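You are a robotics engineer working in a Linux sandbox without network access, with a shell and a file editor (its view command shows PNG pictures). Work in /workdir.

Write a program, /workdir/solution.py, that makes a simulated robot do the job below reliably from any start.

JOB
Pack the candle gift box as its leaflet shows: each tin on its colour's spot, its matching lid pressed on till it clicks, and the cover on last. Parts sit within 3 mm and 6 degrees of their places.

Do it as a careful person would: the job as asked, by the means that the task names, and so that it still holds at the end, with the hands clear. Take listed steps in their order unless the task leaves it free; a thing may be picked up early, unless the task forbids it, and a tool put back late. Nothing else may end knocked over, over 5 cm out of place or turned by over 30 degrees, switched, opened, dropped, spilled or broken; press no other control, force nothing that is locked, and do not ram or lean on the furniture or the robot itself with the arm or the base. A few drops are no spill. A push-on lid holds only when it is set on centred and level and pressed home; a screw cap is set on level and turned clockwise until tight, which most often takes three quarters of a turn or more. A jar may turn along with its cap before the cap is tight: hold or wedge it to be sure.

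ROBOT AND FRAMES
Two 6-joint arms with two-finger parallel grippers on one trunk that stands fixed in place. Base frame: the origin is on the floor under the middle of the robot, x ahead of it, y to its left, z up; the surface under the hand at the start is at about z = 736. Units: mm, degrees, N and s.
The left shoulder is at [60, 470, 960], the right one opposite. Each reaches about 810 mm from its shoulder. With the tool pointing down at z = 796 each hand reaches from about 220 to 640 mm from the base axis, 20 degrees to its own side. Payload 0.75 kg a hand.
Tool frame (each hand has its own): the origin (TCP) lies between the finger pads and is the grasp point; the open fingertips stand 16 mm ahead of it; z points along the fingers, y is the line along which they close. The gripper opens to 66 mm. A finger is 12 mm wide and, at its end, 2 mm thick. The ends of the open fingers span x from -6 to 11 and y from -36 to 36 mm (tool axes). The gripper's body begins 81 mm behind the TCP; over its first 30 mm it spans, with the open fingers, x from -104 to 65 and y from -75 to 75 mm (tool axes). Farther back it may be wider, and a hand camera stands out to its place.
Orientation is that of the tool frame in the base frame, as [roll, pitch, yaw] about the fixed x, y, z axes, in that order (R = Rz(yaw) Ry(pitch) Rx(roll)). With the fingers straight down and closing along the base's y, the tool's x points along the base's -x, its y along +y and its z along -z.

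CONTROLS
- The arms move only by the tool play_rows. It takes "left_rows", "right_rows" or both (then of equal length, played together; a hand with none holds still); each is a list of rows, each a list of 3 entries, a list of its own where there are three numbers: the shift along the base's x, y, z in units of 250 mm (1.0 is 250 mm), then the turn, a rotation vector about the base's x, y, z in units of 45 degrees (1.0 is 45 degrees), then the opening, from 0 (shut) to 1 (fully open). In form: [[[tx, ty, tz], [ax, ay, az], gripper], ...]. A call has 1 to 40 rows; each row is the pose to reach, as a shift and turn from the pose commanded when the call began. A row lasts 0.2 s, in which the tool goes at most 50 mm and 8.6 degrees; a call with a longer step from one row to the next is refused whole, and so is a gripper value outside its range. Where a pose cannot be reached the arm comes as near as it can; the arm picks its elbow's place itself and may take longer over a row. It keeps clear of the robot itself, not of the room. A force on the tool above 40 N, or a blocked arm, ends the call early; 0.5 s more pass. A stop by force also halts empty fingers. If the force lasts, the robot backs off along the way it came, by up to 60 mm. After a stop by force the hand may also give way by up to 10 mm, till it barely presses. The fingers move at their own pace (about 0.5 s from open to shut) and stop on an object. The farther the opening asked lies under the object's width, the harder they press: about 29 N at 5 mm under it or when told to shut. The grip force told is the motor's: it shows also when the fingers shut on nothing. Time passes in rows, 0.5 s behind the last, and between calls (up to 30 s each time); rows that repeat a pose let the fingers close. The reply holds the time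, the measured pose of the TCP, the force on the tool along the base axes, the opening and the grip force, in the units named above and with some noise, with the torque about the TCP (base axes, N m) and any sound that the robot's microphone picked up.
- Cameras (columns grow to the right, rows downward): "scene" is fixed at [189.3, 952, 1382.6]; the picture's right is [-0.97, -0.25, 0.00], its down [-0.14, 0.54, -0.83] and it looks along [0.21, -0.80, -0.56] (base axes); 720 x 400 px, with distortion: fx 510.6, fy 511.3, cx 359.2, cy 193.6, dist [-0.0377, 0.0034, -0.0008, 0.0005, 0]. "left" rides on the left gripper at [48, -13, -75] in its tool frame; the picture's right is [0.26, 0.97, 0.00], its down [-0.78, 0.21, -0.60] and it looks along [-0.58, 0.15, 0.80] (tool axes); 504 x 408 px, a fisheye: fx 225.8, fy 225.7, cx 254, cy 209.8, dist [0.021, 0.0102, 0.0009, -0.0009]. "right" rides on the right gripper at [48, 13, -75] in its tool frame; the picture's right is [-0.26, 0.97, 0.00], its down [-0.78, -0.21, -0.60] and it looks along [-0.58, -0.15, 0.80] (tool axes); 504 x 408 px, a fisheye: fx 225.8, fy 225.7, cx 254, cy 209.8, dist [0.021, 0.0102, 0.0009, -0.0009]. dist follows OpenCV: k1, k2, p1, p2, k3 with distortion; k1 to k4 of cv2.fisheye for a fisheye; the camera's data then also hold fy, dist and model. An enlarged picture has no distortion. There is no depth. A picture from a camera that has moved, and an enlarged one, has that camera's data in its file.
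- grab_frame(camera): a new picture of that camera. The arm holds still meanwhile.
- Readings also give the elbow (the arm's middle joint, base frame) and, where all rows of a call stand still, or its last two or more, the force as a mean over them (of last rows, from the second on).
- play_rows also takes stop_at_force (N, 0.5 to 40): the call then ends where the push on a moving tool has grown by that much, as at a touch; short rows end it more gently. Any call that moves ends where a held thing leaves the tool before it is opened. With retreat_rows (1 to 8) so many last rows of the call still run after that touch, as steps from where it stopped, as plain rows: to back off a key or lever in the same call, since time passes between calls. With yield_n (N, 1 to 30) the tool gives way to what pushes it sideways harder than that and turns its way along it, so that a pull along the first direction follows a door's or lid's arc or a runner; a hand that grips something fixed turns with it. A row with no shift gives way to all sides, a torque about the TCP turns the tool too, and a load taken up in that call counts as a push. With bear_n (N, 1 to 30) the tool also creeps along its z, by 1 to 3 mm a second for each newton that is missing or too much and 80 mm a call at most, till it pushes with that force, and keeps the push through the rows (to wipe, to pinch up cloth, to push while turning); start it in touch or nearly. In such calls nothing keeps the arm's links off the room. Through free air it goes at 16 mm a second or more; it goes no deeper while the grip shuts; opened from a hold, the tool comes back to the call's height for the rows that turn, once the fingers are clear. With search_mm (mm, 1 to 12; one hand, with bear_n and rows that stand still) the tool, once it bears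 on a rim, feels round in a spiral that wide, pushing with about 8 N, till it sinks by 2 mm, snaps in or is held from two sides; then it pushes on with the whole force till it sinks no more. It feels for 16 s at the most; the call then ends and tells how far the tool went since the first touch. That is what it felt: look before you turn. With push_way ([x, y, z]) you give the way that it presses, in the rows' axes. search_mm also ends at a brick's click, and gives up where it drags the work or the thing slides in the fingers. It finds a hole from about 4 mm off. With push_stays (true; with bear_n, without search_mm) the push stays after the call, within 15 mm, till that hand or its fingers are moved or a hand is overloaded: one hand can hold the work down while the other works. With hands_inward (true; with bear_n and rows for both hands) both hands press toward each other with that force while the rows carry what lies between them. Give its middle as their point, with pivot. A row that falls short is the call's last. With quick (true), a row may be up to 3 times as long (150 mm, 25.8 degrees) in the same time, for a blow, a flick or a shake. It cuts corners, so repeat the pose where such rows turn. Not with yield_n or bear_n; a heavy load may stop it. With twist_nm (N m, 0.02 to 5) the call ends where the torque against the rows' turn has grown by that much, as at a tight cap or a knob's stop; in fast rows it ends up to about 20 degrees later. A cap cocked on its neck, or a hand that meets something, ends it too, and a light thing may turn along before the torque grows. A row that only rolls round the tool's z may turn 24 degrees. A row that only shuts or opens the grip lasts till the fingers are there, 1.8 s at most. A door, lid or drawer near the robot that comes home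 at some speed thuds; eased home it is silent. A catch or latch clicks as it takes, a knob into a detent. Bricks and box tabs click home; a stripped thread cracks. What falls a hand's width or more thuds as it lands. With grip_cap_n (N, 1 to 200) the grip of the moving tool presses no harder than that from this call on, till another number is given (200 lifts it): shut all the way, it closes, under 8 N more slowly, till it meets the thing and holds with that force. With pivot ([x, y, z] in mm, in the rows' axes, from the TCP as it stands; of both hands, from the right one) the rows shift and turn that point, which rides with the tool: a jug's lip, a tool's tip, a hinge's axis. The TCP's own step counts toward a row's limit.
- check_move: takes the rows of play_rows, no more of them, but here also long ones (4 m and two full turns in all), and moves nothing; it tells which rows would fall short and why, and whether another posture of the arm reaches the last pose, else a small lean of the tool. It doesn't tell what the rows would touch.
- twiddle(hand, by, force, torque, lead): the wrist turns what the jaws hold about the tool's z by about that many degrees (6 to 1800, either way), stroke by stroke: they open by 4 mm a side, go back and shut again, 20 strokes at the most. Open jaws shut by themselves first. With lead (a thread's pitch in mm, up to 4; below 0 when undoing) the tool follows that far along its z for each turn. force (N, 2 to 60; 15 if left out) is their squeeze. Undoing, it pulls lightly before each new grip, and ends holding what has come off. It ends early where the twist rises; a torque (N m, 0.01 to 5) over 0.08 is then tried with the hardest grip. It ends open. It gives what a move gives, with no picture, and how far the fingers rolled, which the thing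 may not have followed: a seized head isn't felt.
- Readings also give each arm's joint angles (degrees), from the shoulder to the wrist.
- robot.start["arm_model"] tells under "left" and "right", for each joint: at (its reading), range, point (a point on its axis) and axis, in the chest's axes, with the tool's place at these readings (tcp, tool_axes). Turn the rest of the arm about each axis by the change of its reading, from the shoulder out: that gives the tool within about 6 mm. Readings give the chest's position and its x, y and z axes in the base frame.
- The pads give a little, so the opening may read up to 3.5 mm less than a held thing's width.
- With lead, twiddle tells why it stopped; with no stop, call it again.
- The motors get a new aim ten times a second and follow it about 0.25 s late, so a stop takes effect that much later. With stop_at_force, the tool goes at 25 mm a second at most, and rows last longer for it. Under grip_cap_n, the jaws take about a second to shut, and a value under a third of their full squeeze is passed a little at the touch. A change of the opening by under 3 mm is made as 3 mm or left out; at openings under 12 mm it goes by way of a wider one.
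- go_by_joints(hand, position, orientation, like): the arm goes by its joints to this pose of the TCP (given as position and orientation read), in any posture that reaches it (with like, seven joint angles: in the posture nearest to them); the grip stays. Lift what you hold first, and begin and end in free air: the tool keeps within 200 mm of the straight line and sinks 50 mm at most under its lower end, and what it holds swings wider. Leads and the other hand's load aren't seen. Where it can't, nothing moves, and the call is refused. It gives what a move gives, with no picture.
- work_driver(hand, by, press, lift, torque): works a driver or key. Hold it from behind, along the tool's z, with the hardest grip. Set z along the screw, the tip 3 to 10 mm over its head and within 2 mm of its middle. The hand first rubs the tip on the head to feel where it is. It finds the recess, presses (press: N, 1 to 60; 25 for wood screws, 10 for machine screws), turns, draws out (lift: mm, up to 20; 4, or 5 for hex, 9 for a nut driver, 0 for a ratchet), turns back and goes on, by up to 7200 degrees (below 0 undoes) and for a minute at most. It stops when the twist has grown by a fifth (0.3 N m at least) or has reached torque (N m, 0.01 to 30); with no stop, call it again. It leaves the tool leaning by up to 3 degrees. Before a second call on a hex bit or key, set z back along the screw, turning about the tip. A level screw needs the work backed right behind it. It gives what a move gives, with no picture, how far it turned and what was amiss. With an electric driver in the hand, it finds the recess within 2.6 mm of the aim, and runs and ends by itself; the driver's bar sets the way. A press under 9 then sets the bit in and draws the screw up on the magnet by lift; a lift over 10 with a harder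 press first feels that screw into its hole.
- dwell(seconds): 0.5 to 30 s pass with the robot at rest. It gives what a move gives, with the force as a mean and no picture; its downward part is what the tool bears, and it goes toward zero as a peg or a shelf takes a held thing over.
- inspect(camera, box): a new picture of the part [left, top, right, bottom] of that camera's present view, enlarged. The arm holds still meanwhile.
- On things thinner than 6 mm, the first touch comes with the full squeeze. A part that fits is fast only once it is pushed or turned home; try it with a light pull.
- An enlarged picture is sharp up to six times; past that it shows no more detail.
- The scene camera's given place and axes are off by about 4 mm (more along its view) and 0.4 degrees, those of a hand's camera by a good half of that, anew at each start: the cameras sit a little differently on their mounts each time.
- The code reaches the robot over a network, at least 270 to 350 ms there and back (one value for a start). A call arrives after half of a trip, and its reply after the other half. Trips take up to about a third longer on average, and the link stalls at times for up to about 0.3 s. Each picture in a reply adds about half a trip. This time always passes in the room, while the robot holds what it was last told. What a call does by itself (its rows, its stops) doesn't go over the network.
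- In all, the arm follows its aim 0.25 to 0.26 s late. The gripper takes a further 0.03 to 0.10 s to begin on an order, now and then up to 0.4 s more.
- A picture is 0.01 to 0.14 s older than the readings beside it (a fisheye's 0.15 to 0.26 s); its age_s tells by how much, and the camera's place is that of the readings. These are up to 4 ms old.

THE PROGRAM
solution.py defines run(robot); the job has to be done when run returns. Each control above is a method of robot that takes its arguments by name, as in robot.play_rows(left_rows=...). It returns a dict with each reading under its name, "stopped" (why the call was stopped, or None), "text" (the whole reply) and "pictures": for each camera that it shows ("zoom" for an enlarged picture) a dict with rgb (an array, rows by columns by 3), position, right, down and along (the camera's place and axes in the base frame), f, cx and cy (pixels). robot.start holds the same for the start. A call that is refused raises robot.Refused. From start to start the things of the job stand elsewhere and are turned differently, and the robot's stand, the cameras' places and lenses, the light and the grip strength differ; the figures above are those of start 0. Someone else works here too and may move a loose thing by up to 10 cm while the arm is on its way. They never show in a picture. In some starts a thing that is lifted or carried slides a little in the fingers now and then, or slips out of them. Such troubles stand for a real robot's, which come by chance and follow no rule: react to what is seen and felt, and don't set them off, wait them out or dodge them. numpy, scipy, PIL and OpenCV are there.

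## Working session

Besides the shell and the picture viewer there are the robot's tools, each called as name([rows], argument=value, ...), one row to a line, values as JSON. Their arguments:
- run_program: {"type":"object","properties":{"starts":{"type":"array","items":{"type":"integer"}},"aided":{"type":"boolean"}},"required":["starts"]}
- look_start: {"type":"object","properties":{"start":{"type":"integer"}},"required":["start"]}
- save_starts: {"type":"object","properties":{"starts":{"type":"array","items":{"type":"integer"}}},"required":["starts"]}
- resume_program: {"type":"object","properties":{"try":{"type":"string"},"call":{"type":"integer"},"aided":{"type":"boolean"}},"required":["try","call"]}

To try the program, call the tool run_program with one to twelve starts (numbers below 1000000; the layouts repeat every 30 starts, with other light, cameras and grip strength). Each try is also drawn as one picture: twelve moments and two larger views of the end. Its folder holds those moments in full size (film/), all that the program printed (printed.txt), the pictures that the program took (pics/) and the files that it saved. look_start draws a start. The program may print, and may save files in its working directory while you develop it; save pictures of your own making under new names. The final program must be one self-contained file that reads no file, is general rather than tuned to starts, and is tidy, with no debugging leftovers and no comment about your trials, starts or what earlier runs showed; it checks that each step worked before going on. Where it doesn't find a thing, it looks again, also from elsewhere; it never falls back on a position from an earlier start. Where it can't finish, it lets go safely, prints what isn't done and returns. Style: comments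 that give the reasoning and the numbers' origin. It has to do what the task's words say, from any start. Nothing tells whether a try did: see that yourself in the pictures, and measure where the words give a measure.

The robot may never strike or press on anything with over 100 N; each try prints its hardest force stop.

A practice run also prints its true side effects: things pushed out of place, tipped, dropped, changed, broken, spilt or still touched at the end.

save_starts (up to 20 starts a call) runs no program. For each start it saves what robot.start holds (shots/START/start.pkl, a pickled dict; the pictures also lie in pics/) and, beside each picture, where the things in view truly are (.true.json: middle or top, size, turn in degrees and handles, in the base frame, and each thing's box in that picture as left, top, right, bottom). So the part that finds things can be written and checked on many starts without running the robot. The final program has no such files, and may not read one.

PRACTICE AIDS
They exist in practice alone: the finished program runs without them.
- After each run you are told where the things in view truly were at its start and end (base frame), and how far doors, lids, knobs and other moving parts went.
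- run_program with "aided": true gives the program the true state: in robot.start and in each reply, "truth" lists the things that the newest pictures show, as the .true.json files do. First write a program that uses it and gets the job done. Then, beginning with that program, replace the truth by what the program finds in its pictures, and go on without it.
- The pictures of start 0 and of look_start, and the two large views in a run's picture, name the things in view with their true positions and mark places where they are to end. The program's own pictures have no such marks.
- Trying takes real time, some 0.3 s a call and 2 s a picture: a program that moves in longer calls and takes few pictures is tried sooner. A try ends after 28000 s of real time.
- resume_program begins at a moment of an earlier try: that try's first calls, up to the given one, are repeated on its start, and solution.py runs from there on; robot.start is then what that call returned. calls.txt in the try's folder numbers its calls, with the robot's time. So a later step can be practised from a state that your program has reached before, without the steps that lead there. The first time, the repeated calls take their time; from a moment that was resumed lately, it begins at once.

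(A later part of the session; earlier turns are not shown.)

run_program(starts=[333246,803287,195556,99893,912121,379888,218367,793409,732242,761084,741204,607935], aided=false)

```text
start 333246: the program ran to its end; ended at 937 s after 438 calls; force stops 0; side effects: none; picture: runs/055_start333246/film.png
truly, at the start (base frame, mm): teal gift box middle [500.0, 179.0, 757.0], turned -93.0 degrees; long divider middle [457.0, 413.0, 760.0], turned -85.0 degrees; short divider middle [421.0, 410.0, 760.0], turned -85.0 degrees; short divider middle [386.0, 407.0, 760.0], turned -85.0 degrees; purple candle tin middle [624.0, -77.0, 762.0], turned -131.0 degrees; pink candle tin middle [453.0, -150.0, 762.0], turned -111.0 degrees; yellow candle tin middle [720.0, -163.0, 762.0], turned -134.0 degrees; green candle tin middle [540.0, -76.0, 762.0], turned -80.0 degrees; blue candle tin middle [537.0, 4.0, 762.0], turned -69.0 degrees; orange candle tin middle [538.0, -160.0, 762.0], turned -46.0 degrees; long matchbox middle [384.0, 224.0, 762.0], turned -100.0 degrees; teal box cover middle [566.0, 438.0, 769.0], turned -91.0 degrees; purple tin lid middle [369.0, 13.0, 748.0], turned -70.0 degrees; pink tin lid middle [456.0, -68.0, 748.0], turned -98.0 degrees; yellow tin lid middle [350.0, -160.0, 748.0], turned -96.0 degrees; green tin lid middle [385.0, 94.0, 748.0], turned -90.0 degrees
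truly, at the end (base frame, mm): teal gift box middle [502.0, 178.0, 757.0], turned -93.0 degrees; long divider middle [502.0, 191.0, 758.0], turned -93.0 degrees; short divider middle [500.0, 160.0, 758.0], turned -3.0 degrees; short divider middle [504.0, 221.0, 758.0], turned -3.0 degrees; purple candle tin middle [720.0, -76.0, 762.0], turned -123.0 degrees; pink candle tin middle [533.0, 190.0, 765.0], turned -84.0 degrees; yellow candle tin middle [531.0, 129.0, 765.0], turned -65.0 degrees; green candle tin middle [475.0, 253.0, 765.0], turned -56.0 degrees; blue candle tin middle [472.0, 192.0, 765.0], turned -60.0 degrees; orange candle tin middle [470.0, 132.0, 765.0], turned -22.0 degrees; long matchbox middle [384.0, 224.0, 762.0], turned -100.0 degrees; teal box cover middle [566.0, 438.0, 769.0], turned -91.0 degrees; purple tin lid middle [369.0, 13.0, 748.0], turned -70.0 degrees; pink tin lid middle [456.0, -68.0, 748.0], turned -98.0 degrees; yellow tin lid middle [350.0, -160.0, 748.0], turned -96.0 degrees; green tin lid middle [385.0, 94.0, 748.0], turned -90.0 degrees
Setback: no arm can bring the purple tin to its place
Setback: no arm can bring the purple tin to its place
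Setback: no arm can bring the purple tin to its place
Setback: no arm can bring the purple tin to its place
Setback: no arm can bring the purple tin to its place
Setback: no arm can bring the purple tin to its place
Setback: no arm can bring the purple tin to its place
Setback: no arm can bring the purple tin to its place
Setback: no arm can bring the purple tin to its place
Setback: no arm can bring the purple tin to its place
Setback: no arm can bring the purple tin to its place
Setback: no arm can bring the purple tin to its place
Not done: purple tin, orange lid, blue lid, green lid, yellow lid, pink lid, purple lid, matchbox, cover

start 803287: the program ran to its end; ended at 1538 s after 780 calls; force stops 0; side effects: none; picture: runs/055_start803287/film.png
truly, at the start (base frame, mm): teal gift box middle [510.0, 176.0, 754.0], turned -86.0 degrees; long divider middle [367.0, 416.0, 757.0], turned -87.0 degrees; short divider middle [331.0, 414.0, 757.0], turned -87.0 degrees; short divider middle [295.0, 411.0, 757.0], turned -87.0 degrees; purple candle tin middle [587.0, -75.0, 759.0], turned -129.0 degrees; pink candle tin middle [415.0, -148.0, 759.0], turned -90.0 degrees; yellow candle tin middle [691.0, -83.0, 759.0], turned -106.0 degrees; green candle tin middle [503.0, -76.0, 759.0], turned -78.0 degrees; blue candle tin middle [493.0, 13.0, 759.0], turned -68.0 degrees; orange candle tin middle [506.0, -164.0, 759.0], turned -41.0 degrees; long matchbox middle [314.0, 228.0, 759.0], turned -63.0 degrees; teal box cover middle [470.0, 419.0, 766.0], turned -90.0 degrees; purple tin lid middle [310.0, 13.0, 745.0], turned -79.0 degrees; pink tin lid middle [420.0, -67.0, 745.0], turned -90.0 degrees; yellow tin lid middle [343.0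, -181.0, 745.0], turned -87.0 degrees; green tin lid middle [368.0, 105.0, 745.0], turned -65.0 degrees
truly, at the end (base frame, mm): teal gift box middle [508.0, 177.0, 754.0], turned -86.0 degrees; teal box cover middle [507.0, 176.0, 782.0], turned -86.0 degrees; brass wing nut middle [310.0, -530.0, 749.0], turned -77.0 degrees; divider rack middle [330.0, 414.0, 744.0], turned -86.0 degrees; red tip plug middle [323.0, -392.0, 749.0], turned -89.0 degrees; mould tube middle [322.0, -313.0, 773.0], turned -89.0 degrees; blue candle middle [280.0, 651.0, 798.0], turned -89.0 degrees; yellow candle middle [326.0, 652.0, 798.0], turned -89.0 degrees; red tip plug middle [401.0, -391.0, 749.0], turned -89.0 degrees; mould tube middle [400.0, -312.0, 773.0], turned -89.0 degrees; mould stand middle [402.0, -599.0, 795.0], turned -89.0 degrees; red tip plug middle [479.0, -390.0, 749.0], turned -89.0 degrees; candle rack middle [281.0, 679.0, 748.0], turned -89.0 degrees; mould tube middle [478.0, -311.0, 773.0], turned -89.0 degrees; brass candle cup middle [279.0, 707.0, 758.0], turned -89.0 degrees; brass candle cup middle [325.0, 708.0, 758.0], turned -89.0 degrees
Setback: the pink tin is not where it was
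The gift box is packed.

start 195556: the program ran to its end; ended at 1413 s after 739 calls; force stops 0; side effects: none; picture: runs/055_start195556/film.png
truly, at the start (base frame, mm): teal gift box middle [460.0, 185.0, 760.0], turned -91.0 degrees; long divider middle [346.0, 403.0, 762.0], turned -88.0 degrees; short divider middle [310.0, 402.0, 762.0], turned -88.0 degrees; short divider middle [274.0, 401.0, 762.0], turned -88.0 degrees; purple candle tin middle [585.0, -71.0, 764.0], turned -128.0 degrees; pink candle tin middle [417.0, -171.0, 764.0], turned -110.0 degrees; yellow candle tin middle [690.0, -138.0, 764.0], turned -81.0 degrees; green candle tin middle [503.0, -70.0, 764.0], turned -81.0 degrees; blue candle tin middle [527.0, 17.0, 764.0], turned -72.0 degrees; orange candle tin middle [579.0, -157.0, 764.0], turned -52.0 degrees; long matchbox middle [324.0, 195.0, 764.0], turned -98.0 degrees; teal box cover middle [480.0, 434.0, 772.0], turned -86.0 degrees; purple tin lid middle [327.0, -1.0, 750.0], turned -83.0 degrees; pink tin lid middle [431.0, -77.0, 750.0], turned -93.0 degrees; yellow tin lid middle [331.0, -175.0, 750.0], turned -74.0 degrees; green tin lid middle [332.0, 81.0, 750.0], turned -74.0 degrees
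truly, at the end (base frame, mm): teal gift box middle [460.0, 184.0, 760.0], turned -91.0 degrees; teal box cover middle [459.0, 184.0, 787.0], turned -91.0 degrees; brass wing nut middle [318.0, -532.0, 754.0], turned -76.0 degrees; red tip plug middle [328.0, -394.0, 754.0], turned -88.0 degrees; divider rack middle [307.0, 402.0, 750.0], turned -88.0 degrees; mould tube middle [325.0, -315.0, 778.0], turned -88.0 degrees; red tip plug middle [406.0, -391.0, 754.0], turned -88.0 degrees; mould tube middle [403.0, -312.0, 778.0], turned -88.0 degrees; mould stand middle [411.0, -599.0, 800.0], turned -88.0 degrees; red tip plug middle [484.0, -388.0, 754.0], turned -88.0 degrees; candle rack middle [263.0, 676.0, 753.0], turned -88.0 degrees; mould tube middle [481.0, -309.0, 778.0], turned -88.0 degrees; toadstool stem middle [360.0, 708.0, 782.0], turned -88.0 degrees; brass candle cup middle [307.0, 706.0, 764.0], turned -88.0 degrees; brass candle cup middle [261.0, 704.0, 764.0], turned -88.0 degrees; brass candle cup middle [215.0, 703.0, 764.0], turned -88.0 degrees
Setback: stopped in row 5 (left hand): the held thing left the tool
The gift box is packed.

start 99893: the program ran to its end; ended at 1332 s after 695 calls; force stops 0; side effects: none; picture: runs/055_start99893/film.png
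truly, at the start (base frame, mm): teal gift box middle [520.0, 174.0, 750.0], turned -90.0 degrees; long divider middle [443.0, 444.0, 752.0], turned -86.0 degrees; short divider middle [407.0, 442.0, 752.0], turned -86.0 degrees; short divider middle [371.0, 440.0, 752.0], turned -86.0 degrees; purple candle tin middle [633.0, -80.0, 754.0], turned -131.0 degrees; pink candle tin middle [463.0, -160.0, 754.0], turned -114.0 degrees; yellow candle tin middle [720.0, -135.0, 754.0], turned -106.0 degrees; green candle tin middle [542.0, -83.0, 754.0], turned -90.0 degrees; blue candle tin middle [550.0, 6.0, 754.0], turned -63.0 degrees; orange candle tin middle [575.0, -166.0, 754.0], turned -47.0 degrees; long matchbox middle [366.0, 225.0, 754.0], turned -71.0 degrees; teal box cover middle [573.0, 435.0, 762.0], turned -92.0 degrees; purple tin lid middle [369.0, 5.0, 740.0], turned -110.0 degrees; pink tin lid middle [466.0, -76.0, 740.0], turned -82.0 degrees; yellow tin lid middle [352.0, -145.0, 740.0], turned -93.0 degrees; green tin lid middle [382.0, 95.0, 740.0], turned -107.0 degrees
truly, at the end (base frame, mm): teal gift box middle [519.0, 175.0, 750.0], turned -90.0 degrees; teal box cover middle [518.0, 174.0, 777.0], turned -90.0 degrees; brass wing nut middle [339.0, -525.0, 744.0], turned -79.0 degrees; red tip plug middle [357.0, -387.0, 744.0], turned -91.0 degrees; divider rack middle [404.0, 442.0, 740.0], turned -86.0 degrees; mould tube middle [359.0, -308.0, 768.0], turned -91.0 degrees; red tip plug middle [435.0, -389.0, 744.0], turned -91.0 degrees; yellow candle middle [399.0, 656.0, 793.0], turned -91.0 degrees; mould stand middle [427.0, -597.0, 790.0], turned -91.0 degrees; mould tube middle [437.0, -310.0, 768.0], turned -91.0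 degrees; candle rack middle [355.0, 685.0, 743.0], turned -91.0 degrees; red tip plug middle [513.0, -390.0, 744.0], turned -91.0 degrees; mould tube middle [514.0, -311.0, 768.0], turned -91.0 degrees; pouring plate middle [552.0, -599.0, 750.0], turned -91.0 degrees; plate rest middle [552.0, -599.0, 739.0], turned -91.0 degrees; red tip plug middle [591.0, -392.0, 744.0], turned -91.0 degrees
The gift box is packed.

start 912121: the program ran to its end; ended at 1351 s after 703 calls; force stops 0; side effects: none; picture: runs/055_start912121/film.png
truly, at the start (base frame, mm): teal gift box middle [499.0, 121.0, 748.0], turned -93.0 degrees; long divider middle [406.0, 379.0, 750.0], turned -98.0 degrees; short divider middle [370.0, 384.0, 750.0], turned -98.0 degrees; short divider middle [334.0, 389.0, 750.0], turned -98.0 degrees; purple candle tin middle [618.0, -133.0, 752.0], turned -146.0 degrees; pink candle tin middle [396.0, -206.0, 752.0], turned -116.0 degrees; yellow candle tin middle [616.0, -227.0, 752.0], turned -92.0 degrees; green candle tin middle [505.0, -126.0, 752.0], turned -81.0 degrees; blue candle tin middle [509.0, -44.0, 752.0], turned -63.0 degrees; orange candle tin middle [485.0, -218.0, 752.0], turned -51.0 degrees; long matchbox middle [383.0, 191.0, 752.0], turned -68.0 degrees; teal box cover middle [514.0, 376.0, 760.0], turned -92.0 degrees; purple tin lid middle [304.0, -20.0, 738.0], turned -100.0 degrees; pink tin lid middle [401.0, -113.0, 738.0], turned -90.0 degrees; yellow tin lid middle [305.0, -188.0, 738.0], turned -97.0 degrees; green tin lid middle [386.0, 69.0, 738.0], turned -101.0 degrees
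truly, at the end (base frame, mm): teal gift box middle [500.0, 119.0, 748.0], turned -93.0 degrees; teal box cover middle [501.0, 119.0, 775.0], turned -93.0 degrees; red tip plug middle [283.0, -430.0, 742.0], turned -93.0 degrees; mould tube middle [287.0, -351.0, 766.0], turned -93.0 degrees; blue candle middle [311.0, 614.0, 791.0], turned -93.0 degrees; red tip plug middle [361.0, -434.0, 742.0], turned -93.0 degrees; red candle middle [265.0, 617.0, 791.0], turned -93.0 degrees; yellow candle middle [357.0, 612.0, 791.0], turned -93.0 degrees; mould tube middle [365.0, -355.0, 766.0], turned -93.0 degrees; brass wing nut middle [261.0, -567.0, 742.0], turned -81.0 degrees; green candle middle [219.0, 619.0, 791.0], turned -93.0 degrees; divider rack middle [370.0, 384.0, 738.0], turned -97.0 degrees; red tip plug middle [439.0, -438.0, 742.0], turned -93.0 degrees; mould tube middle [443.0, -359.0, 766.0], turned -93.0 degrees; mould stand middle [348.0, -641.0, 788.0], turned -93.0 degrees; candle rack middle [314.0, 642.0, 741.0], turned -93.0 degrees
The gift box is packed.

start 379888: the program ran to its end; ended at 1309 s after 694 calls; force stops 0; side effects: none; picture: runs/055_start379888/film.png
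truly, at the start (base frame, mm): teal gift box middle [474.0, 126.0, 762.0], turned -99.0 degrees; long divider middle [386.0, 376.0, 765.0], turned -80.0 degrees; short divider middle [350.0, 370.0, 765.0], turned -80.0 degrees; short divider middle [315.0, 364.0, 765.0], turned -80.0 degrees; purple candle tin middle [572.0, -134.0, 767.0], turned -138.0 degrees; pink candle tin middle [375.0, -202.0, 767.0], turned -117.0 degrees; yellow candle tin middle [667.0, -163.0, 767.0], turned -113.0 degrees; green candle tin middle [458.0, -123.0, 767.0], turned -87.0 degrees; blue candle tin middle [488.0, -42.0, 767.0], turned -65.0 degrees; orange candle tin middle [459.0, -208.0, 767.0], turned -49.0 degrees; long matchbox middle [318.0, 182.0, 767.0], turned -83.0 degrees; teal box cover middle [522.0, 361.0, 774.0], turned -94.0 degrees; purple tin lid middle [306.0, -19.0, 753.0], turned -91.0 degrees; pink tin lid middle [371.0, -106.0, 753.0], turned -93.0 degrees; yellow tin lid middle [265.0, -190.0, 753.0], turned -95.0 degrees; green tin lid middle [303.0, 71.0, 753.0], turned -103.0 degrees
truly, at the end (base frame, mm): teal gift box middle [474.0, 127.0, 762.0], turned -99.0 degrees; teal box cover middle [474.0, 127.0, 790.0], turned -98.0 degrees; red tip plug middle [337.0, -429.0, 757.0], turned -94.0 degrees; red tip plug middle [259.0, -424.0, 757.0], turned -94.0 degrees; mould tube middle [342.0, -350.0, 781.0], turned -94.0 degrees; blue candle middle [303.0, 620.0, 806.0], turned -94.0 degrees; mould tube middle [264.0, -345.0, 781.0], turned -94.0 degrees; red candle middle [257.0, 623.0, 806.0], turned -94.0 degrees; yellow candle middle [348.0, 616.0, 806.0], turned -94.0 degrees; red tip plug middle [415.0, -434.0, 757.0], turned -94.0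 degrees; brass wing nut middle [235.0, -561.0, 756.0], turned -82.0 degrees; green candle middle [211.0, 626.0, 806.0], turned -94.0 degrees; mould tube middle [420.0, -355.0, 781.0], turned -94.0 degrees; divider rack middle [348.0, 370.0, 752.0], turned -80.0 degrees; mould stand middle [320.0, -636.0, 803.0], turned -94.0 degrees; candle rack middle [305.0, 647.0, 756.0], turned -94.0 degrees
The gift box is packed.

start 218367: the program ran to its end; ended at 74 s after 24 calls; force stops 0; side effects: none; picture: runs/055_start218367/film.png
truly, at the start (base frame, mm): teal gift box middle [550.0, 137.0, 754.0], turned -91.0 degrees; long divider middle [443.0, 376.0, 757.0], turned -102.0 degrees; short divider middle [408.0, 383.0, 757.0], turned -102.0 degrees; short divider middle [373.0, 391.0, 757.0], turned -102.0 degrees; purple candle tin middle [612.0, -142.0, 759.0], turned -139.0 degrees; pink candle tin middle [422.0, -205.0, 759.0], turned -117.0 degrees; yellow candle tin middle [591.0, -223.0, 759.0], turned -102.0 degrees; green candle tin middle [517.0, -131.0, 759.0], turned -95.0 degrees; blue candle tin middle [518.0, -36.0, 759.0], turned -67.0 degrees; orange candle tin middle [507.0, -223.0, 759.0], turned -49.0 degrees; long matchbox middle [439.0, 76.0, 759.0], turned -97.0 degrees; teal box cover middle [581.0, 379.0, 766.0], turned -96.0 degrees; purple tin lid middle [339.0, -35.0, 745.0], turned -88.0 degrees; pink tin lid middle [421.0, -112.0, 745.0], turned -97.0 degrees; yellow tin lid middle [324.0, -211.0, 745.0], turned -102.0 degrees; green tin lid middle [345.0, 77.0, 745.0], turned -99.0 degrees
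truly, at the end (base frame, mm): teal gift box middle [550.0, 137.0, 754.0], turned -91.0 degrees; long divider middle [443.0, 376.0, 757.0], turned -102.0 degrees; short divider middle [408.0, 383.0, 757.0], turned -102.0 degrees; short divider middle [373.0, 391.0, 757.0], turned -102.0 degrees; purple candle tin middle [612.0, -142.0, 759.0], turned -139.0 degrees; pink candle tin middle [422.0, -205.0, 759.0], turned -117.0 degrees; yellow candle tin middle [591.0, -223.0, 759.0], turned -102.0 degrees; green candle tin middle [517.0, -131.0, 759.0], turned -95.0 degrees; blue candle tin middle [518.0, -36.0, 759.0], turned -67.0 degrees; orange candle tin middle [507.0, -223.0, 759.0], turned -49.0 degrees; long matchbox middle [439.0, 76.0, 759.0], turned -97.0 degrees; teal box cover middle [581.0, 379.0, 766.0], turned -96.0 degrees; purple tin lid middle [339.0, -35.0, 745.0], turned -88.0 degrees; pink tin lid middle [421.0, -112.0, 745.0], turned -97.0 degrees; yellow tin lid middle [324.0, -211.0, 745.0], turned -102.0 degrees; green tin lid middle [345.0, 77.0, 745.0], turned -99.0 degrees
The job was broken off: Trouble('the box is nowhere to be seen')
Not done: long divider, first short divider, second short divider, orange tin, blue tin, green tin, yellow tin, pink tin, purple tin, orange lid, blue lid, green lid, yellow lid, pink lid, purple lid, matchbox, cover

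start 793409: the program ran to its end; ended at 1659 s after 868 calls; force stops 0; side effects: none; picture: runs/055_start793409/film.png
truly, at the start (base frame, mm): teal gift box middle [547.0, 129.0, 753.0], turned -108.0 degrees; long divider middle [485.0, 384.0, 756.0], turned -93.0 degrees; short divider middle [449.0, 386.0, 756.0], turned -93.0 degrees; short divider middle [413.0, 388.0, 756.0], turned -93.0 degrees; purple candle tin middle [630.0, -144.0, 757.0], turned -133.0 degrees; pink candle tin middle [438.0, -214.0, 757.0], turned -115.0 degrees; yellow candle tin middle [672.0, -233.0, 757.0], turned -104.0 degrees; green candle tin middle [524.0, -130.0, 757.0], turned -87.0 degrees; blue candle tin middle [594.0, -51.0, 757.0], turned -64.0 degrees; orange candle tin middle [527.0, -216.0, 757.0], turned -51.0 degrees; long matchbox middle [418.0, 196.0, 758.0], turned -108.0 degrees; teal box cover middle [591.0, 374.0, 765.0], turned -95.0 degrees; purple tin lid middle [378.0, -29.0, 744.0], turned -98.0 degrees; pink tin lid middle [441.0, -128.0, 744.0], turned -82.0 degrees; yellow tin lid middle [346.0, -199.0, 744.0], turned -91.0 degrees; green tin lid middle [383.0, 58.0, 744.0], turned -103.0 degrees
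truly, at the end (base frame, mm): teal gift box middle [548.0, 128.0, 753.0], turned -109.0 degrees; teal box cover middle [548.0, 128.0, 780.0], turned -108.0 degrees; red tip plug middle [319.0, -425.0, 748.0], turned -96.0 degrees; mould tube middle [327.0, -346.0, 772.0], turned -96.0 degrees; brass wing nut middle [289.0, -560.0, 747.0], turned -84.0 degrees; red tip plug middle [396.0, -433.0, 748.0], turned -96.0 degrees; mould tube middle [405.0, -354.0, 772.0], turned -96.0 degrees; yellow candle middle [449.0, 612.0, 797.0], turned -96.0 degrees; divider rack middle [443.0, 387.0, 743.0], turned -93.0 degrees; red tip plug middle [474.0, -441.0, 748.0], turned -96.0 degrees; mould stand middle [371.0, -639.0, 793.0], turned -96.0 degrees; mould tube middle [482.0, -362.0, 772.0], turned -96.0 degrees; candle rack middle [407.0, 644.0, 747.0], turned -96.0 degrees; red tip plug middle [551.0, -449.0, 748.0], turned -96.0 degrees; mould tube middle [560.0, -371.0, 772.0], turned -96.0 degrees; pouring plate middle [496.0, -652.0, 753.0], turned -96.0 degrees
The gift box is packed.

start 732242: the program ran to its end; ended at 1239 s after 657 calls; force stops 0; side effects: none; picture: runs/055_start732242/film.png
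truly, at the start (base frame, mm): teal gift box middle [459.0, 147.0, 760.0], turned -94.0 degrees; long divider middle [371.0, 426.0, 762.0], turned -90.0 degrees; short divider middle [335.0, 426.0, 762.0], turned -90.0 degrees; short divider middle [299.0, 426.0, 762.0], turned -90.0 degrees; purple candle tin middle [552.0, -107.0, 764.0], turned -132.0 degrees; pink candle tin middle [378.0, -186.0, 764.0], turned -118.0 degrees; yellow candle tin middle [648.0, -174.0, 764.0], turned -73.0 degrees; green candle tin middle [468.0, -105.0, 764.0], turned -81.0 degrees; blue candle tin middle [489.0, -20.0, 764.0], turned -52.0 degrees; orange candle tin middle [472.0, -192.0, 764.0], turned -39.0 degrees; long matchbox middle [335.0, 194.0, 764.0], turned -98.0 degrees; teal box cover middle [484.0, 402.0, 772.0], turned -86.0 degrees; purple tin lid middle [295.0, -10.0, 750.0], turned -89.0 degrees; pink tin lid middle [372.0, -88.0, 750.0], turned -89.0 degrees; yellow tin lid middle [289.0, -187.0, 750.0], turned -94.0 degrees; green tin lid middle [284.0, 91.0, 750.0], turned -100.0 degrees
truly, at the end (base frame, mm): teal gift box middle [461.0, 145.0, 760.0], turned -94.0 degrees; teal box cover middle [462.0, 145.0, 787.0], turned -94.0 degrees; red tip plug middle [275.0, -413.0, 754.0], turned -92.0 degrees; red tip plug middle [353.0, -415.0, 754.0], turned -92.0 degrees; divider rack middle [333.0, 426.0, 750.0], turned -90.0 degrees; mould tube middle [277.0, -334.0, 778.0], turned -92.0 degrees; brass wing nut middle [256.0, -551.0, 754.0], turned -80.0 degrees; yellow candle middle [323.0, 630.0, 803.0], turned -92.0 degrees; blue candle middle [277.0, 631.0, 803.0], turned -92.0 degrees; mould tube middle [355.0, -336.0, 778.0], turned -92.0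 degrees; red candle middle [231.0, 633.0, 803.0], turned -92.0 degrees; red tip plug middle [431.0, -417.0, 754.0], turned -92.0 degrees; green candle middle [185.0, 634.0, 803.0], turned -92.0 degrees; mould tube middle [433.0, -338.0, 778.0], turned -92.0 degrees; mould stand middle [344.0, -623.0, 800.0], turned -92.0 degrees; candle rack middle [278.0, 659.0, 753.0], turned -92.0 degrees
The gift box is packed.

start 761084: the program ran to its end; ended at 1263 s after 665 calls; force stops 0; side effects: none; picture: runs/055_start761084/film.png
truly, at the start (base frame, mm): teal gift box middle [470.0, 218.0, 751.0], turned -84.0 degrees; long divider middle [339.0, 445.0, 753.0], turned -75.0 degrees; short divider middle [305.0, 436.0, 753.0], turned -75.0 degrees; short divider middle [270.0, 427.0, 753.0], turned -75.0 degrees; purple candle tin middle [586.0, -29.0, 755.0], turned -126.0 degrees; pink candle tin middle [410.0, -133.0, 755.0], turned -111.0 degrees; yellow candle tin middle [582.0, -116.0, 755.0], turned -75.0 degrees; green candle tin middle [490.0, -38.0, 755.0], turned -72.0 degrees; blue candle tin middle [501.0, 53.0, 755.0], turned -58.0 degrees; orange candle tin middle [500.0, -121.0, 755.0], turned -38.0 degrees; long matchbox middle [324.0, 234.0, 755.0], turned -55.0 degrees; teal box cover middle [446.0, 475.0, 763.0], turned -83.0 degrees; purple tin lid middle [300.0, 16.0, 741.0], turned -75.0 degrees; pink tin lid middle [404.0, -39.0, 741.0], turned -75.0 degrees; yellow tin lid middle [325.0, -146.0, 741.0], turned -89.0 degrees; green tin lid middle [334.0, 100.0, 741.0], turned -81.0 degrees
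truly, at the end (base frame, mm): teal gift box middle [470.0, 218.0, 751.0], turned -84.0 degrees; teal box cover middle [470.0, 217.0, 778.0], turned -84.0 degrees; brass wing nut middle [343.0, -509.0, 745.0], turned -71.0 degrees; divider rack middle [301.0, 435.0, 741.0], turned -75.0 degrees; red tip plug middle [342.0, -370.0, 745.0], turned -83.0 degrees; mould tube middle [333.0, -291.0, 769.0], turned -83.0 degrees; yellow candle middle [243.0, 670.0, 794.0], turned -83.0 degrees; red tip plug middle [420.0, -361.0, 745.0], turned -83.0 degrees; mould stand middle [441.0, -568.0, 791.0], turned -83.0 degrees; blue candle middle [197.0, 664.0, 794.0], turned -83.0 degrees; mould tube middle [411.0, -282.0, 769.0], turned -83.0 degrees; red candle middle [151.0, 659.0, 794.0], turned -83.0 degrees; red tip plug middle [497.0, -352.0, 745.0], turned -83.0 degrees; toadstool stem middle [289.0, 731.0, 773.0], turned -83.0 degrees; candle rack middle [195.0, 692.0, 744.0], turned -83.0 degrees; brass candle cup middle [236.0, 725.0, 755.0], turned -83.0 degrees
The gift box is packed.

start 741204: the program ran to its end; ended at 1220 s after 662 calls; force stops 0; side effects: none; picture: runs/055_start741204/film.png
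truly, at the start (base frame, mm): teal gift box middle [476.0, 111.0, 762.0], turned -107.0 degrees; long divider middle [419.0, 359.0, 764.0], turned -97.0 degrees; short divider middle [383.0, 363.0, 764.0], turned -97.0 degrees; short divider middle [348.0, 368.0, 764.0], turned -97.0 degrees; purple candle tin middle [543.0, -148.0, 766.0], turned -136.0 degrees; pink candle tin middle [359.0, -220.0, 766.0], turned -122.0 degrees; yellow candle tin middle [608.0, -246.0, 766.0], turned -116.0 degrees; green candle tin middle [460.0, -139.0, 766.0], turned -85.0 degrees; blue candle tin middle [469.0, -56.0, 766.0], turned -68.0 degrees; orange candle tin middle [450.0, -222.0, 766.0], turned -51.0 degrees; long matchbox middle [317.0, 175.0, 766.0], turned -86.0 degrees; teal box cover middle [524.0, 370.0, 774.0], turned -93.0 degrees; purple tin lid middle [308.0, -36.0, 752.0], turned -88.0 degrees; pink tin lid middle [379.0, -127.0, 752.0], turned -96.0 degrees; yellow tin lid middle [275.0, -209.0, 752.0], turned -94.0 degrees; green tin lid middle [331.0, 58.0, 752.0], turned -103.0 degrees
truly, at the end (base frame, mm): teal gift box middle [478.0, 109.0, 762.0], turned -107.0 degrees; teal box cover middle [477.0, 108.0, 789.0], turned -106.0 degrees; red tip plug middle [318.0, -438.0, 756.0], turned -96.0 degrees; mould tube middle [327.0, -359.0, 780.0], turned -96.0 degrees; red tip plug middle [241.0, -429.0, 756.0], turned -96.0 degrees; mould tube middle [250.0, -351.0, 780.0], turned -96.0 degrees; red tip plug middle [396.0, -447.0, 756.0], turned -96.0 degrees; mould tube middle [405.0, -368.0, 780.0], turned -96.0 degrees; brass wing nut middle [210.0, -565.0, 756.0], turned -84.0 degrees; divider rack middle [380.0, 364.0, 752.0], turned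 -96.0 degrees; mould stand middle [292.0, -644.0, 802.0], turned -96.0 degrees; red tip plug middle [473.0, -456.0, 756.0], turned -96.0 degrees; candle rack middle [336.0, 639.0, 755.0], turned -96.0 degrees; mould tube middle [482.0, -377.0, 780.0], turned -96.0 degrees; pouring plate middle [416.0, -658.0, 762.0], turned -96.0 degrees; plate rest middle [416.0, -658.0, 751.0], turned -96.0 degrees
The gift box is packed.

start 607935: the program ran to its end; ended at 1372 s after 706 calls; force stops 0; side effects: none; picture: runs/055_start607935/film.png
truly, at the start (base frame, mm): teal gift box middle [429.0, 200.0, 748.0], turned -89.0 degrees; long divider middle [331.0, 433.0, 751.0], turned -84.0 degrees; short divider middle [295.0, 429.0, 751.0], turned -84.0 degrees; short divider middle [259.0, 425.0, 751.0], turned -84.0 degrees; purple candle tin middle [579.0, -45.0, 753.0], turned -126.0 degrees; pink candle tin middle [417.0, -138.0, 753.0], turned -107.0 degrees; yellow candle tin middle [586.0, -136.0, 753.0], turned -92.0 degrees; green candle tin middle [495.0, -50.0, 753.0], turned -75.0 degrees; blue candle tin middle [511.0, 44.0, 753.0], turned -49.0 degrees; orange candle tin middle [501.0, -134.0, 753.0], turned -41.0 degrees; long matchbox middle [321.0, 248.0, 753.0], turned -84.0 degrees; teal box cover middle [472.0, 448.0, 760.0], turned -85.0 degrees; purple tin lid middle [331.0, 31.0, 739.0], turned -89.0 degrees; pink tin lid middle [409.0, -53.0, 739.0], turned -88.0 degrees; yellow tin lid middle [338.0, -143.0, 739.0], turned -92.0 degrees; green tin lid middle [288.0, 143.0, 739.0], turned -86.0 degrees
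truly, at the end (base frame, mm): teal gift box middle [429.0, 200.0, 748.0], turned -89.0 degrees; teal box cover middle [430.0, 199.0, 776.0], turned -90.0 degrees; brass wing nut middle [325.0, -513.0, 743.0], turned -74.0 degrees; divider rack middle [296.0, 429.0, 738.0], turned -83.0 degrees; red tip plug middle [331.0, -374.0, 743.0], turned -86.0 degrees; mould tube middle [326.0, -295.0, 767.0], turned -86.0 degrees; yellow candle middle [284.0, 669.0, 792.0], turned -86.0 degrees; blue candle middle [238.0, 666.0, 792.0], turned -86.0 degrees; mould stand middle [419.0, -577.0, 789.0], turned -86.0 degrees; red candle middle [192.0, 663.0, 792.0], turned -86.0 degrees; mould tube middle [404.0, -290.0, 767.0], turned -86.0 degrees; green candle middle [146.0, 660.0, 792.0], turned -86.0 degrees; red tip plug middle [486.0, -364.0, 743.0], turned -86.0 degrees; candle rack middle [237.0, 694.0, 742.0], turned -86.0 degrees; toadstool stem middle [333.0, 728.0, 770.0], turned -86.0 degrees; mould tube middle [481.0, -285.0, 767.0], turned -86.0 degrees
The gift box is packed.
```

```bash
cd /workdir; cat runs/055_start218367/calls.txt; ls runs/055_start218367/pics; cat src/65_scene.py
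```

```text
1 6.0 s play_rows
2 9.8 s play_rows
3 11.9 s play_rows
4 12.2 s grab_frame
5 15.4 s play_rows
6 15.7 s grab_frame
7 19.4 s play_rows
8 19.7 s grab_frame
9 23.4 s play_rows
10 23.6 s grab_frame
11 28.8 s play_rows
12 29.1 s grab_frame
13 34.2 s play_rows
14 34.6 s grab_frame
15 40.9 s play_rows
16 41.2 s grab_frame
17 47.5 s play_rows
18 47.8 s grab_frame
19 55.7 s play_rows
20 56.0 s grab_frame
21 63.9 s play_rows
22 64.2 s grab_frame
23 69.3 s play_rows
24 73.6 s play_rows
000_left.json
000_left.png
000_right.json
000_right.png
000_scene.json
000_scene.png
006_left.json
006_left.png
008_right.json
008_right.png
011_left.json
011_left.png
013_right.json
013_right.png
016_left.json
016_left.png
019_right.json
019_right.png
022_left.json
022_left.png
025_right.json
025_right.png
028_left.json
028_left.png
031_right.json
031_right.png
# ---------------------------------------------------------------- keeping track

# A thing counts as seen when this share of its foretold edges is there. Tins mirror
# and carry print, and card differs little from the wooden rack, so less is asked of them.
SEEN_SHARE = {"tin": 0.45, "candle": 0.45, "lid": 0.6, "divider": 0.3, "matchbox": 0.42, "leaflet": 0.4}
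USUAL_SHARE = 0.5
SHADED = 0.7    # times that share is asked of a thing in the shadow of a hand and its load
# The same for a fallen thing: wrong poses reach a share of 0.25 to 0.4, the right one 0.55 to 0.9.
POSSIBLE, LIKELY, SURE = 0.33, 0.47, 0.62
FIXED = np.zeros(6)
IN_RACK = spread(0.7, 0.3, 0.2, 1, 0, 0.1)  # a divider's play in its groove
DRIFT = spread(0.15, 0.15, 0, 0, 0, 0.05)   # of a thing on the table, from picture to picture


def standing(body):
    """The doubt about a thing that stands on the table; round ones have no turn."""
    return spread(4, 4, 0, 0, 0, 0 if body.colour else 2.5)


def anyhow(body):
    """The doubt about a thing that may lie any way."""
    return spread(3, 3, 3, 4, 4, 0) if body.colour else spread(3, 3, 3, 3, 2, 2)


def borne_out(body, report, points=12, rigour=1.0):
    count, share = report.get(body, (0, 0))
    return count >= points and share >= rigour * SEEN_SHARE.get(body.kind, USUAL_SHARE)


class Scene:
    """The arms, the kit and the estimate, kept up to date picture by picture."""

    def __init__(self, robot):
        self.robot, self.world = robot, World()
        self.table = self.world.table
        self.arms = {hand: Arm(robot, self.world, hand) for hand in HANDS}
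        self.things = []
        self.box = self.thing("box", "box", box_solids())
        self.box.tops = {c: BOX_FLOOR for c in COLOURS}     # the height at which each colour shows
        self.cover = self.thing("cover", "cover", cover_solids())
        self.leaflet = self.thing("leaflet", "leaflet", leaflet_solids())
        self.rack = self.thing("rack", "rack", rack_solids())
        self.matchbox = self.thing("matchbox", "matchbox", matchbox_solids())
        self.lids = {c: self.thing(c + " lid", "lid", lid_solids(c), c) for c in COLOURS}
        self.tins = {c: self.thing(c + " tin", "tin", tin_solids(c), c) for c in COLOURS}
        short = divider_solids(SHORT_HALF, [0], (14, DIVIDER_HEIGHT))
        self.dividers = [
            self.thing("long divider", "divider", divider_solids(LONG_HALF, both(PITCH / 2), (0, 13.5))),
            self.thing("first short divider", "divider", short),
            self.thing("second short divider", "divider", short)]
        for divider, y in zip(self.dividers, RACK_SLOTS):
            self.world.put(divider, self.rack, IN_RACK, flat(0, y, RACK_FLOOR))
        self.report = {}
        self.leaflet.worth = 3      # only an obstacle, and only roughly modelled
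        # Till the arms are calibrated the filter is kept several times looser, so that an
        # early error cannot lock in. The pictures are kept to be fitted all at once.
        self.prior, self.album = self.world.cov.copy(), []
        self.world.slop, self.drift = 6 * SLOP, 8 * DRIFT

    def thing(self, name, kind, solids, colour=None):
        body = self.world.add(name, solids, self.table, np.eye(4), FIXED)
        body.kind, body.colour, body.known = kind, colour, False
        self.things.append(body)
        return body

    def packed(self, body):
        """A tin hides its spot, and any part darkens its compartment."""
        if body.colour and self.box.tops[body.colour] == BOX_FLOOR:
            self.box.tops[body.colour] = BOX_FLOOR + TIN_TOP
            self.box.solids.append(shade_solid(*SPOTS[body.colour], PITCH / 2, PITCH / 2))

    def closed(self, tin, lid):
        """Once a lid has clicked, it and its tin are one thing: a candle."""
        self.things.remove(lid)
        lid.known, tin.kind = False, "candle"
        tin.shape(tin.solids + lid_solids(lid.colour, LID_SEAT))

    def seen(self, body, rigour=1.0):
        """Whether the last picture bore out where the body is thought to be."""
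        if body.parent is self.rack:    # it may lean by 10 degrees; the fingers will right it
            return self.seen(self.rack, rigour)
        return borne_out(body, self.report, 12, rigour) or any(
            borne_out(tin, self.report, 25) for tin in self.tins.values() if tin.parent is body)

    def missed(self, body):
        return body in self.things and self.report.get(body, (0, 0))[0] >= 25 and body.worth > 0 and not self.seen(body)

    def take(self, arm, data):
        picture = Picture(arm, data)
        arm.refine(picture.read @ inv(arm.mount))
        picture.postures = {each: each.q for each in self.arms.values()}
        return picture

    def look(self, arm):
        """Take a picture with a hand's camera and bring the estimate up to date."""
        return self.digest(self.take(arm, self.robot.grab_frame(camera=arm.hand)["pictures"][arm.hand]))

    def peer(self, arm, points):
        """The same with an enlarged picture of some points far off; nothing is searched for."""
        wide = Picture(arm, self.robot.start["pictures"][arm.hand])
        pixels = wide.project(apply(inv(arm.lens.pose), points))
        half = np.clip(np.ptp(pixels, axis=0).max() / 2 + 12, 55, 150)
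        middle = np.clip((pixels.min(0) + pixels.max(0)) / 2, half, np.array(wide.rgb.shape[1::-1]) - half)
        box = [int(v) for v in np.r_[middle - half, middle + half]]
        picture = self.take(arm, self.robot.inspect(camera=arm.hand, box=box)["pictures"]["zoom"])
        return self.digest(picture, search=False)

    def calibrate(self):
        """Fit the arms' errors and the layout to all pictures so far, afresh."""
        world = self.world
        start = world.shifted * (np.diag(self.prior) > 0)
        world.cov, world.slop, self.drift = self.prior.copy(), SLOP, DRIFT
        for body in self.things:
            if body.known and body.parent is self.table:
                world.loosen(body, 20 * body.play)
        self.report = world.observe(self.album, (8, 5, 3, 2, 1.5), start)
        self.album = None

    def digest(self, picture, search=True):
        world = self.world
        if self.album is not None:
            self.album.append(picture)
            world.loosen(picture.arm.lens, spread(1, 1, 1, 0, 0, 0))
        for body in self.things:
            if body.known and body.parent in (self.table, self.box) and body.kind != "divider":
                world.loosen(body, self.drift * (body.play > 0))
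        before = world.snapshot()
        self.report = world.observe([picture])
        # What carries other things comes first: they may only have moved along with it.
        for rank in (True, False):
            nudged = [b for b in self.things if self.missed(b) and b.play.any()
                      and (b in (self.box, self.rack)) == rank and not self.missed(b.parent)]
            if nudged:
                before = self.refit(picture, nudged, before, 2)
        slid = [arm.held for arm in self.arms.values() if self.missed(arm.held)]
        before = self.refit(picture, slid, before, 4)
        if search:
            wanted = [b for b in self.things if b.kind != "divider" and b.parent is self.table
                      and not self.seen(b) and (b.astray or self.missed(b) or not b.known)]
            # Big things first: they steady the estimate, and they hide the spots and the
            # drawings that could be taken for tins or lids.
            places = {}
            for group in ([b for b in wanted if not b.colour], [b for b in wanted if b.colour]):
                if group:
                    self.seek(picture, group, places, before)
            for body in self.things:
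                body.astray = self.missed(body) or body.astray and not self.seen(body)
        picture.camera = picture.arm.lens.pose
        return picture

    def refit(self, picture, group, before, freedom):
        """Fit again with these bodies free to have shifted; keep that for those it helps."""
        world, now = self.world, self.world.snapshot()
        while group:
            world.restore(before)
            for body in group:
                world.loosen(body, freedom * body.play)
            loose = world.snapshot()
            report = world.observe([picture], (12 * freedom, 8, 3, 2))
            helped = [b for b in group if borne_out(b, report) and report[b][1] > self.report[b][1] + 0.2]
            if helped == group:
                note('REFIT', freedom, [(b.name, self.report[b], report[b]) for b in group])  # DEV
                self.report = report
                return loose
            group = helped
        world.restore(now)
        return before

    def gauge(self, body, pictures):
        """Where on its parent pictures put a body that is left free, or None if nowhere."""
        now = self.world.snapshot()
        self.world.loosen(body, anyhow(body))
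        report = self.world.observe(pictures, (20, 8, 3, 2))
        local = body.local
        self.world.restore(now)
        note('  gauge', report.get(body), tw(twist_to(np.eye(4), inv(body.local) @ local)))  # DEV
        return local if borne_out(body, report) else None

    def seek(self, picture, group, places, before):
        """Search for these bodies, and fit the picture again with those that prove true."""
        world, lens = self.world, picture.arm.lens
        old = {body: self.report[body][1] if self.missed(body) else 0 for body in group}
        now, middle = world.snapshot(), (self.box if self.box.known else lens).pose[:3, 3]
        for body in group:
            body.known = False
        picture.camera = lens.pose
        search = Search(world, picture, middle)
        fresh = {body: search.find(body, [b for b in self.things if b.colour == body.colour and b is not body])
                 for body in group}
        fresh = {body: inv(lens.pose) @ self.table.pose @ local
                 for body, local in fresh.items() if local is not None and self.has_room(body, local)}
        world.restore(now)
        while fresh:
            world.restore(before)
            for body, in_view in {**places, **fresh}.items():
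                self.introduce(body, lens.pose, in_view)
            report = world.observe([picture])
            false = [b for b in fresh if not borne_out(b, report) or report[b][1] < old[b] + 0.1]
            if not false:
                self.report = report
                places.update(fresh)
                note('FOUND', [(b.name, report[b]) for b in fresh])  # DEV
                return
            for body in false:
                del fresh[body]
        world.restore(now)

    def seek_fallen(self, body, pictures, hints, least):
        """Search for a body that may lie any way up, or on others; gives a pose or None.

        The hints and its paints propose poses, and the share of its edges that are found decides.
        """
        world, now = self.world, self.world.snapshot()

        def proposals():
            yield from hints
            body.known = False
            yield from [T for score, T in find_fallen(world, body, pictures)[:10] if score > 0.15]

        def fit(T):
            world.put(body, self.table, anyhow(body), inv(self.table.pose) @ T)
            world.observe(pictures, (16, 6, 3, 2))
            counts, shares = np.transpose([world.observe([p], (2,)).get(body, (0, 0)) for p in pictures])
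            share, T = counts @ shares / (counts.sum() + 20), body.pose
            possible = share > SURE or not self.overlaps(body)
            world.restore(now)
            return share * possible, T

        best = (least, None)
        for proposal in proposals():
            fits = [fit(proposal)]
            if body.kind == "tin" and fits[0][0] > POSSIBLE:    # its label fits either way up
                fits.append(fit(fits[0][1] @ upended(np.mean(LABEL))))
            note('  fits', [round(f[0], 2) for f in fits])  # DEV
            best = max(best, *fits, key=lambda each: each[0])
            if best[0] > SURE:
                break
        world.restore(now)
        note('FALLEN', body.name, len(pictures), best[0], best[1] is not None and (apply(best[1], body.middle), tilt_of(best[1])))  # DEV
        return best[1]

    def overlaps(self, body):
        """Whether a body's edges run well inside some other thing."""
        points = apply(body.pose, np.vstack([solid.edges(np.full(3, 1e3))[0] for solid in body.solids]))
        return any(solid.distance(apply(inv(other.pose), points)).min() < -6
                   for other in self.things if other is not body and other.known and not other.astray
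                   for solid in other.solids if solid.name not in ("shade", "blind"))

    def adopt(self, body, T, pictures):
        """Take a pose for the body's, and fit it to the pictures that it came from."""
        self.world.put(body, self.table, anyhow(body), inv(self.table.pose) @ T)
        self.report = self.world.observe(pictures, (6, 3, 2))
        # The edges of these three fit just as well upside down.
        upward = body.pose[2, 2]
        if body is self.matchbox and self.lettering_inverted(pictures):
            body.local = body.local @ upended(MATCHBOX_HEIGHT / 2)
        elif body.kind == "lid" and abs(upward) > 0.7 and self.hollow_up(body, pictures) == (upward > 0):
            body.local = body.local @ upended(LID_HEIGHT / 2)
        elif body is self.cover and upward < 0:     # too broad to turn over in so short a fall
            body.local = body.local @ upended(COVER_TOP / 2)
        T, body.upset = body.local, False
        note('ADOPT', body.name, self.report.get(body), T[:3, 3], tilt_of(T))  # DEV
        if tilt_of(T) < 4 and T[2, 3] < 1.5:
            self.world.put(body, self.table, standing(body), flat(*T[:2, 3], 0, yaw_of(T)))

    def lights(self, body, picture, rows):
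        """The logarithms of the colours at rows of a body's points, and the columns that nothing else hides."""
        rows, eye = apply(body.pose, rows), picture.camera[:3, 3]
        sight, others = rows.reshape(-1, 3) - eye, [b for b in self.world.bodies() if b is not body]
        shown = self.world.cast(eye, unit(sight), others)[0] > norm(sight, axis=1) - 1
        colours = picture.colours(picture.project(apply(inv(picture.camera), rows)))
        return np.log(colours + 1), shown.reshape(len(rows), -1).all(0)

    def lettering_inverted(self, pictures):
        """Both narrow sides of the matchbox are brown; only its lettering tells which is the top.

        The large letters darken the third of four even bands on its broad faces. A third
        difference picks that out from the shading. If no face shows, the upper side is the top.
        """
        T = self.matchbox.pose
        evidence = 0.03 * T[2, 2]
        for picture in pictures:
            facing = unit(picture.camera[:3, 3] - apply(T, self.matchbox.middle)) @ T[:3, 1]
            bands = [grid(range(-38, 39), [np.sign(facing) * MATCHBOX_HALF[1]], z) for z in np.linspace(10, 32, 4)]
            light, shown = self.lights(self.matchbox, picture, bands)
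            evidence += abs(facing) * np.mean((-1, 3, -3, 1) @ light[..., 0] * shown)
            note('PRINT', facing, shown.mean(), np.mean((-1, 3, -3, 1) @ light[..., 0] * shown))  # DEV
        return evidence < 0

    def hollow_up(self, lid, pictures):
        """Whether a lid that lies about flat shows its inside.

        There the floor is at least 1.9 times as bright as the far wall; the same two
        places on its top differ by a factor of 1.2 at most.
        """
        ways, contrasts = ring(1, 0, 36), [0.0]
        floor = lid.middle - 5 * np.sign(lid.pose[2, 2]) * UP
        for picture in pictures:
            far = ways[ways @ unit(apply(inv(lid.pose), picture.camera[:3, 3]) * (1, 1, 0)) < -0.6]
            light, shown = self.lights(lid, picture, [floor + 5 * far, lid.middle + NECK_RADIUS * far])
            contrasts.extend(((1, -1) @ light.max(2))[shown])
        note('HOLLOW', lid.name, len(contrasts), np.median(contrasts))  # DEV
        return np.median(contrasts) > np.log(1.4)

    def has_room(self, body, local):
        """A tin or lid cannot stand on the table where something else does."""
        foot = apply(self.table.pose @ local, [5 * UP])
        return not body.colour or all(other.bounds.distance(apply(inv(other.pose), foot))[0] > 5
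                                      for other in self.things if other.known and other.parent is self.table)

    def introduce(self, body, camera, in_view):
        """Stand a body on the table where the camera's line of sight to its top leads."""
        T, top = inv(self.table.pose) @ camera @ in_view, probes(body)[0][2].mean(0)
        eye = apply(inv(self.table.pose), camera[:3, 3])
        ray = apply(T, top) - eye
        place = eye + ray * (top[2] - eye[2]) / ray[2] - apply(flat(0, 0, 0, yaw_of(T)), top)
        self.world.put(body, self.table, standing(body), flat(*place[:2], 0, yaw_of(T)))
        body.upset = self.album is None and body.kind in GRIPS
```

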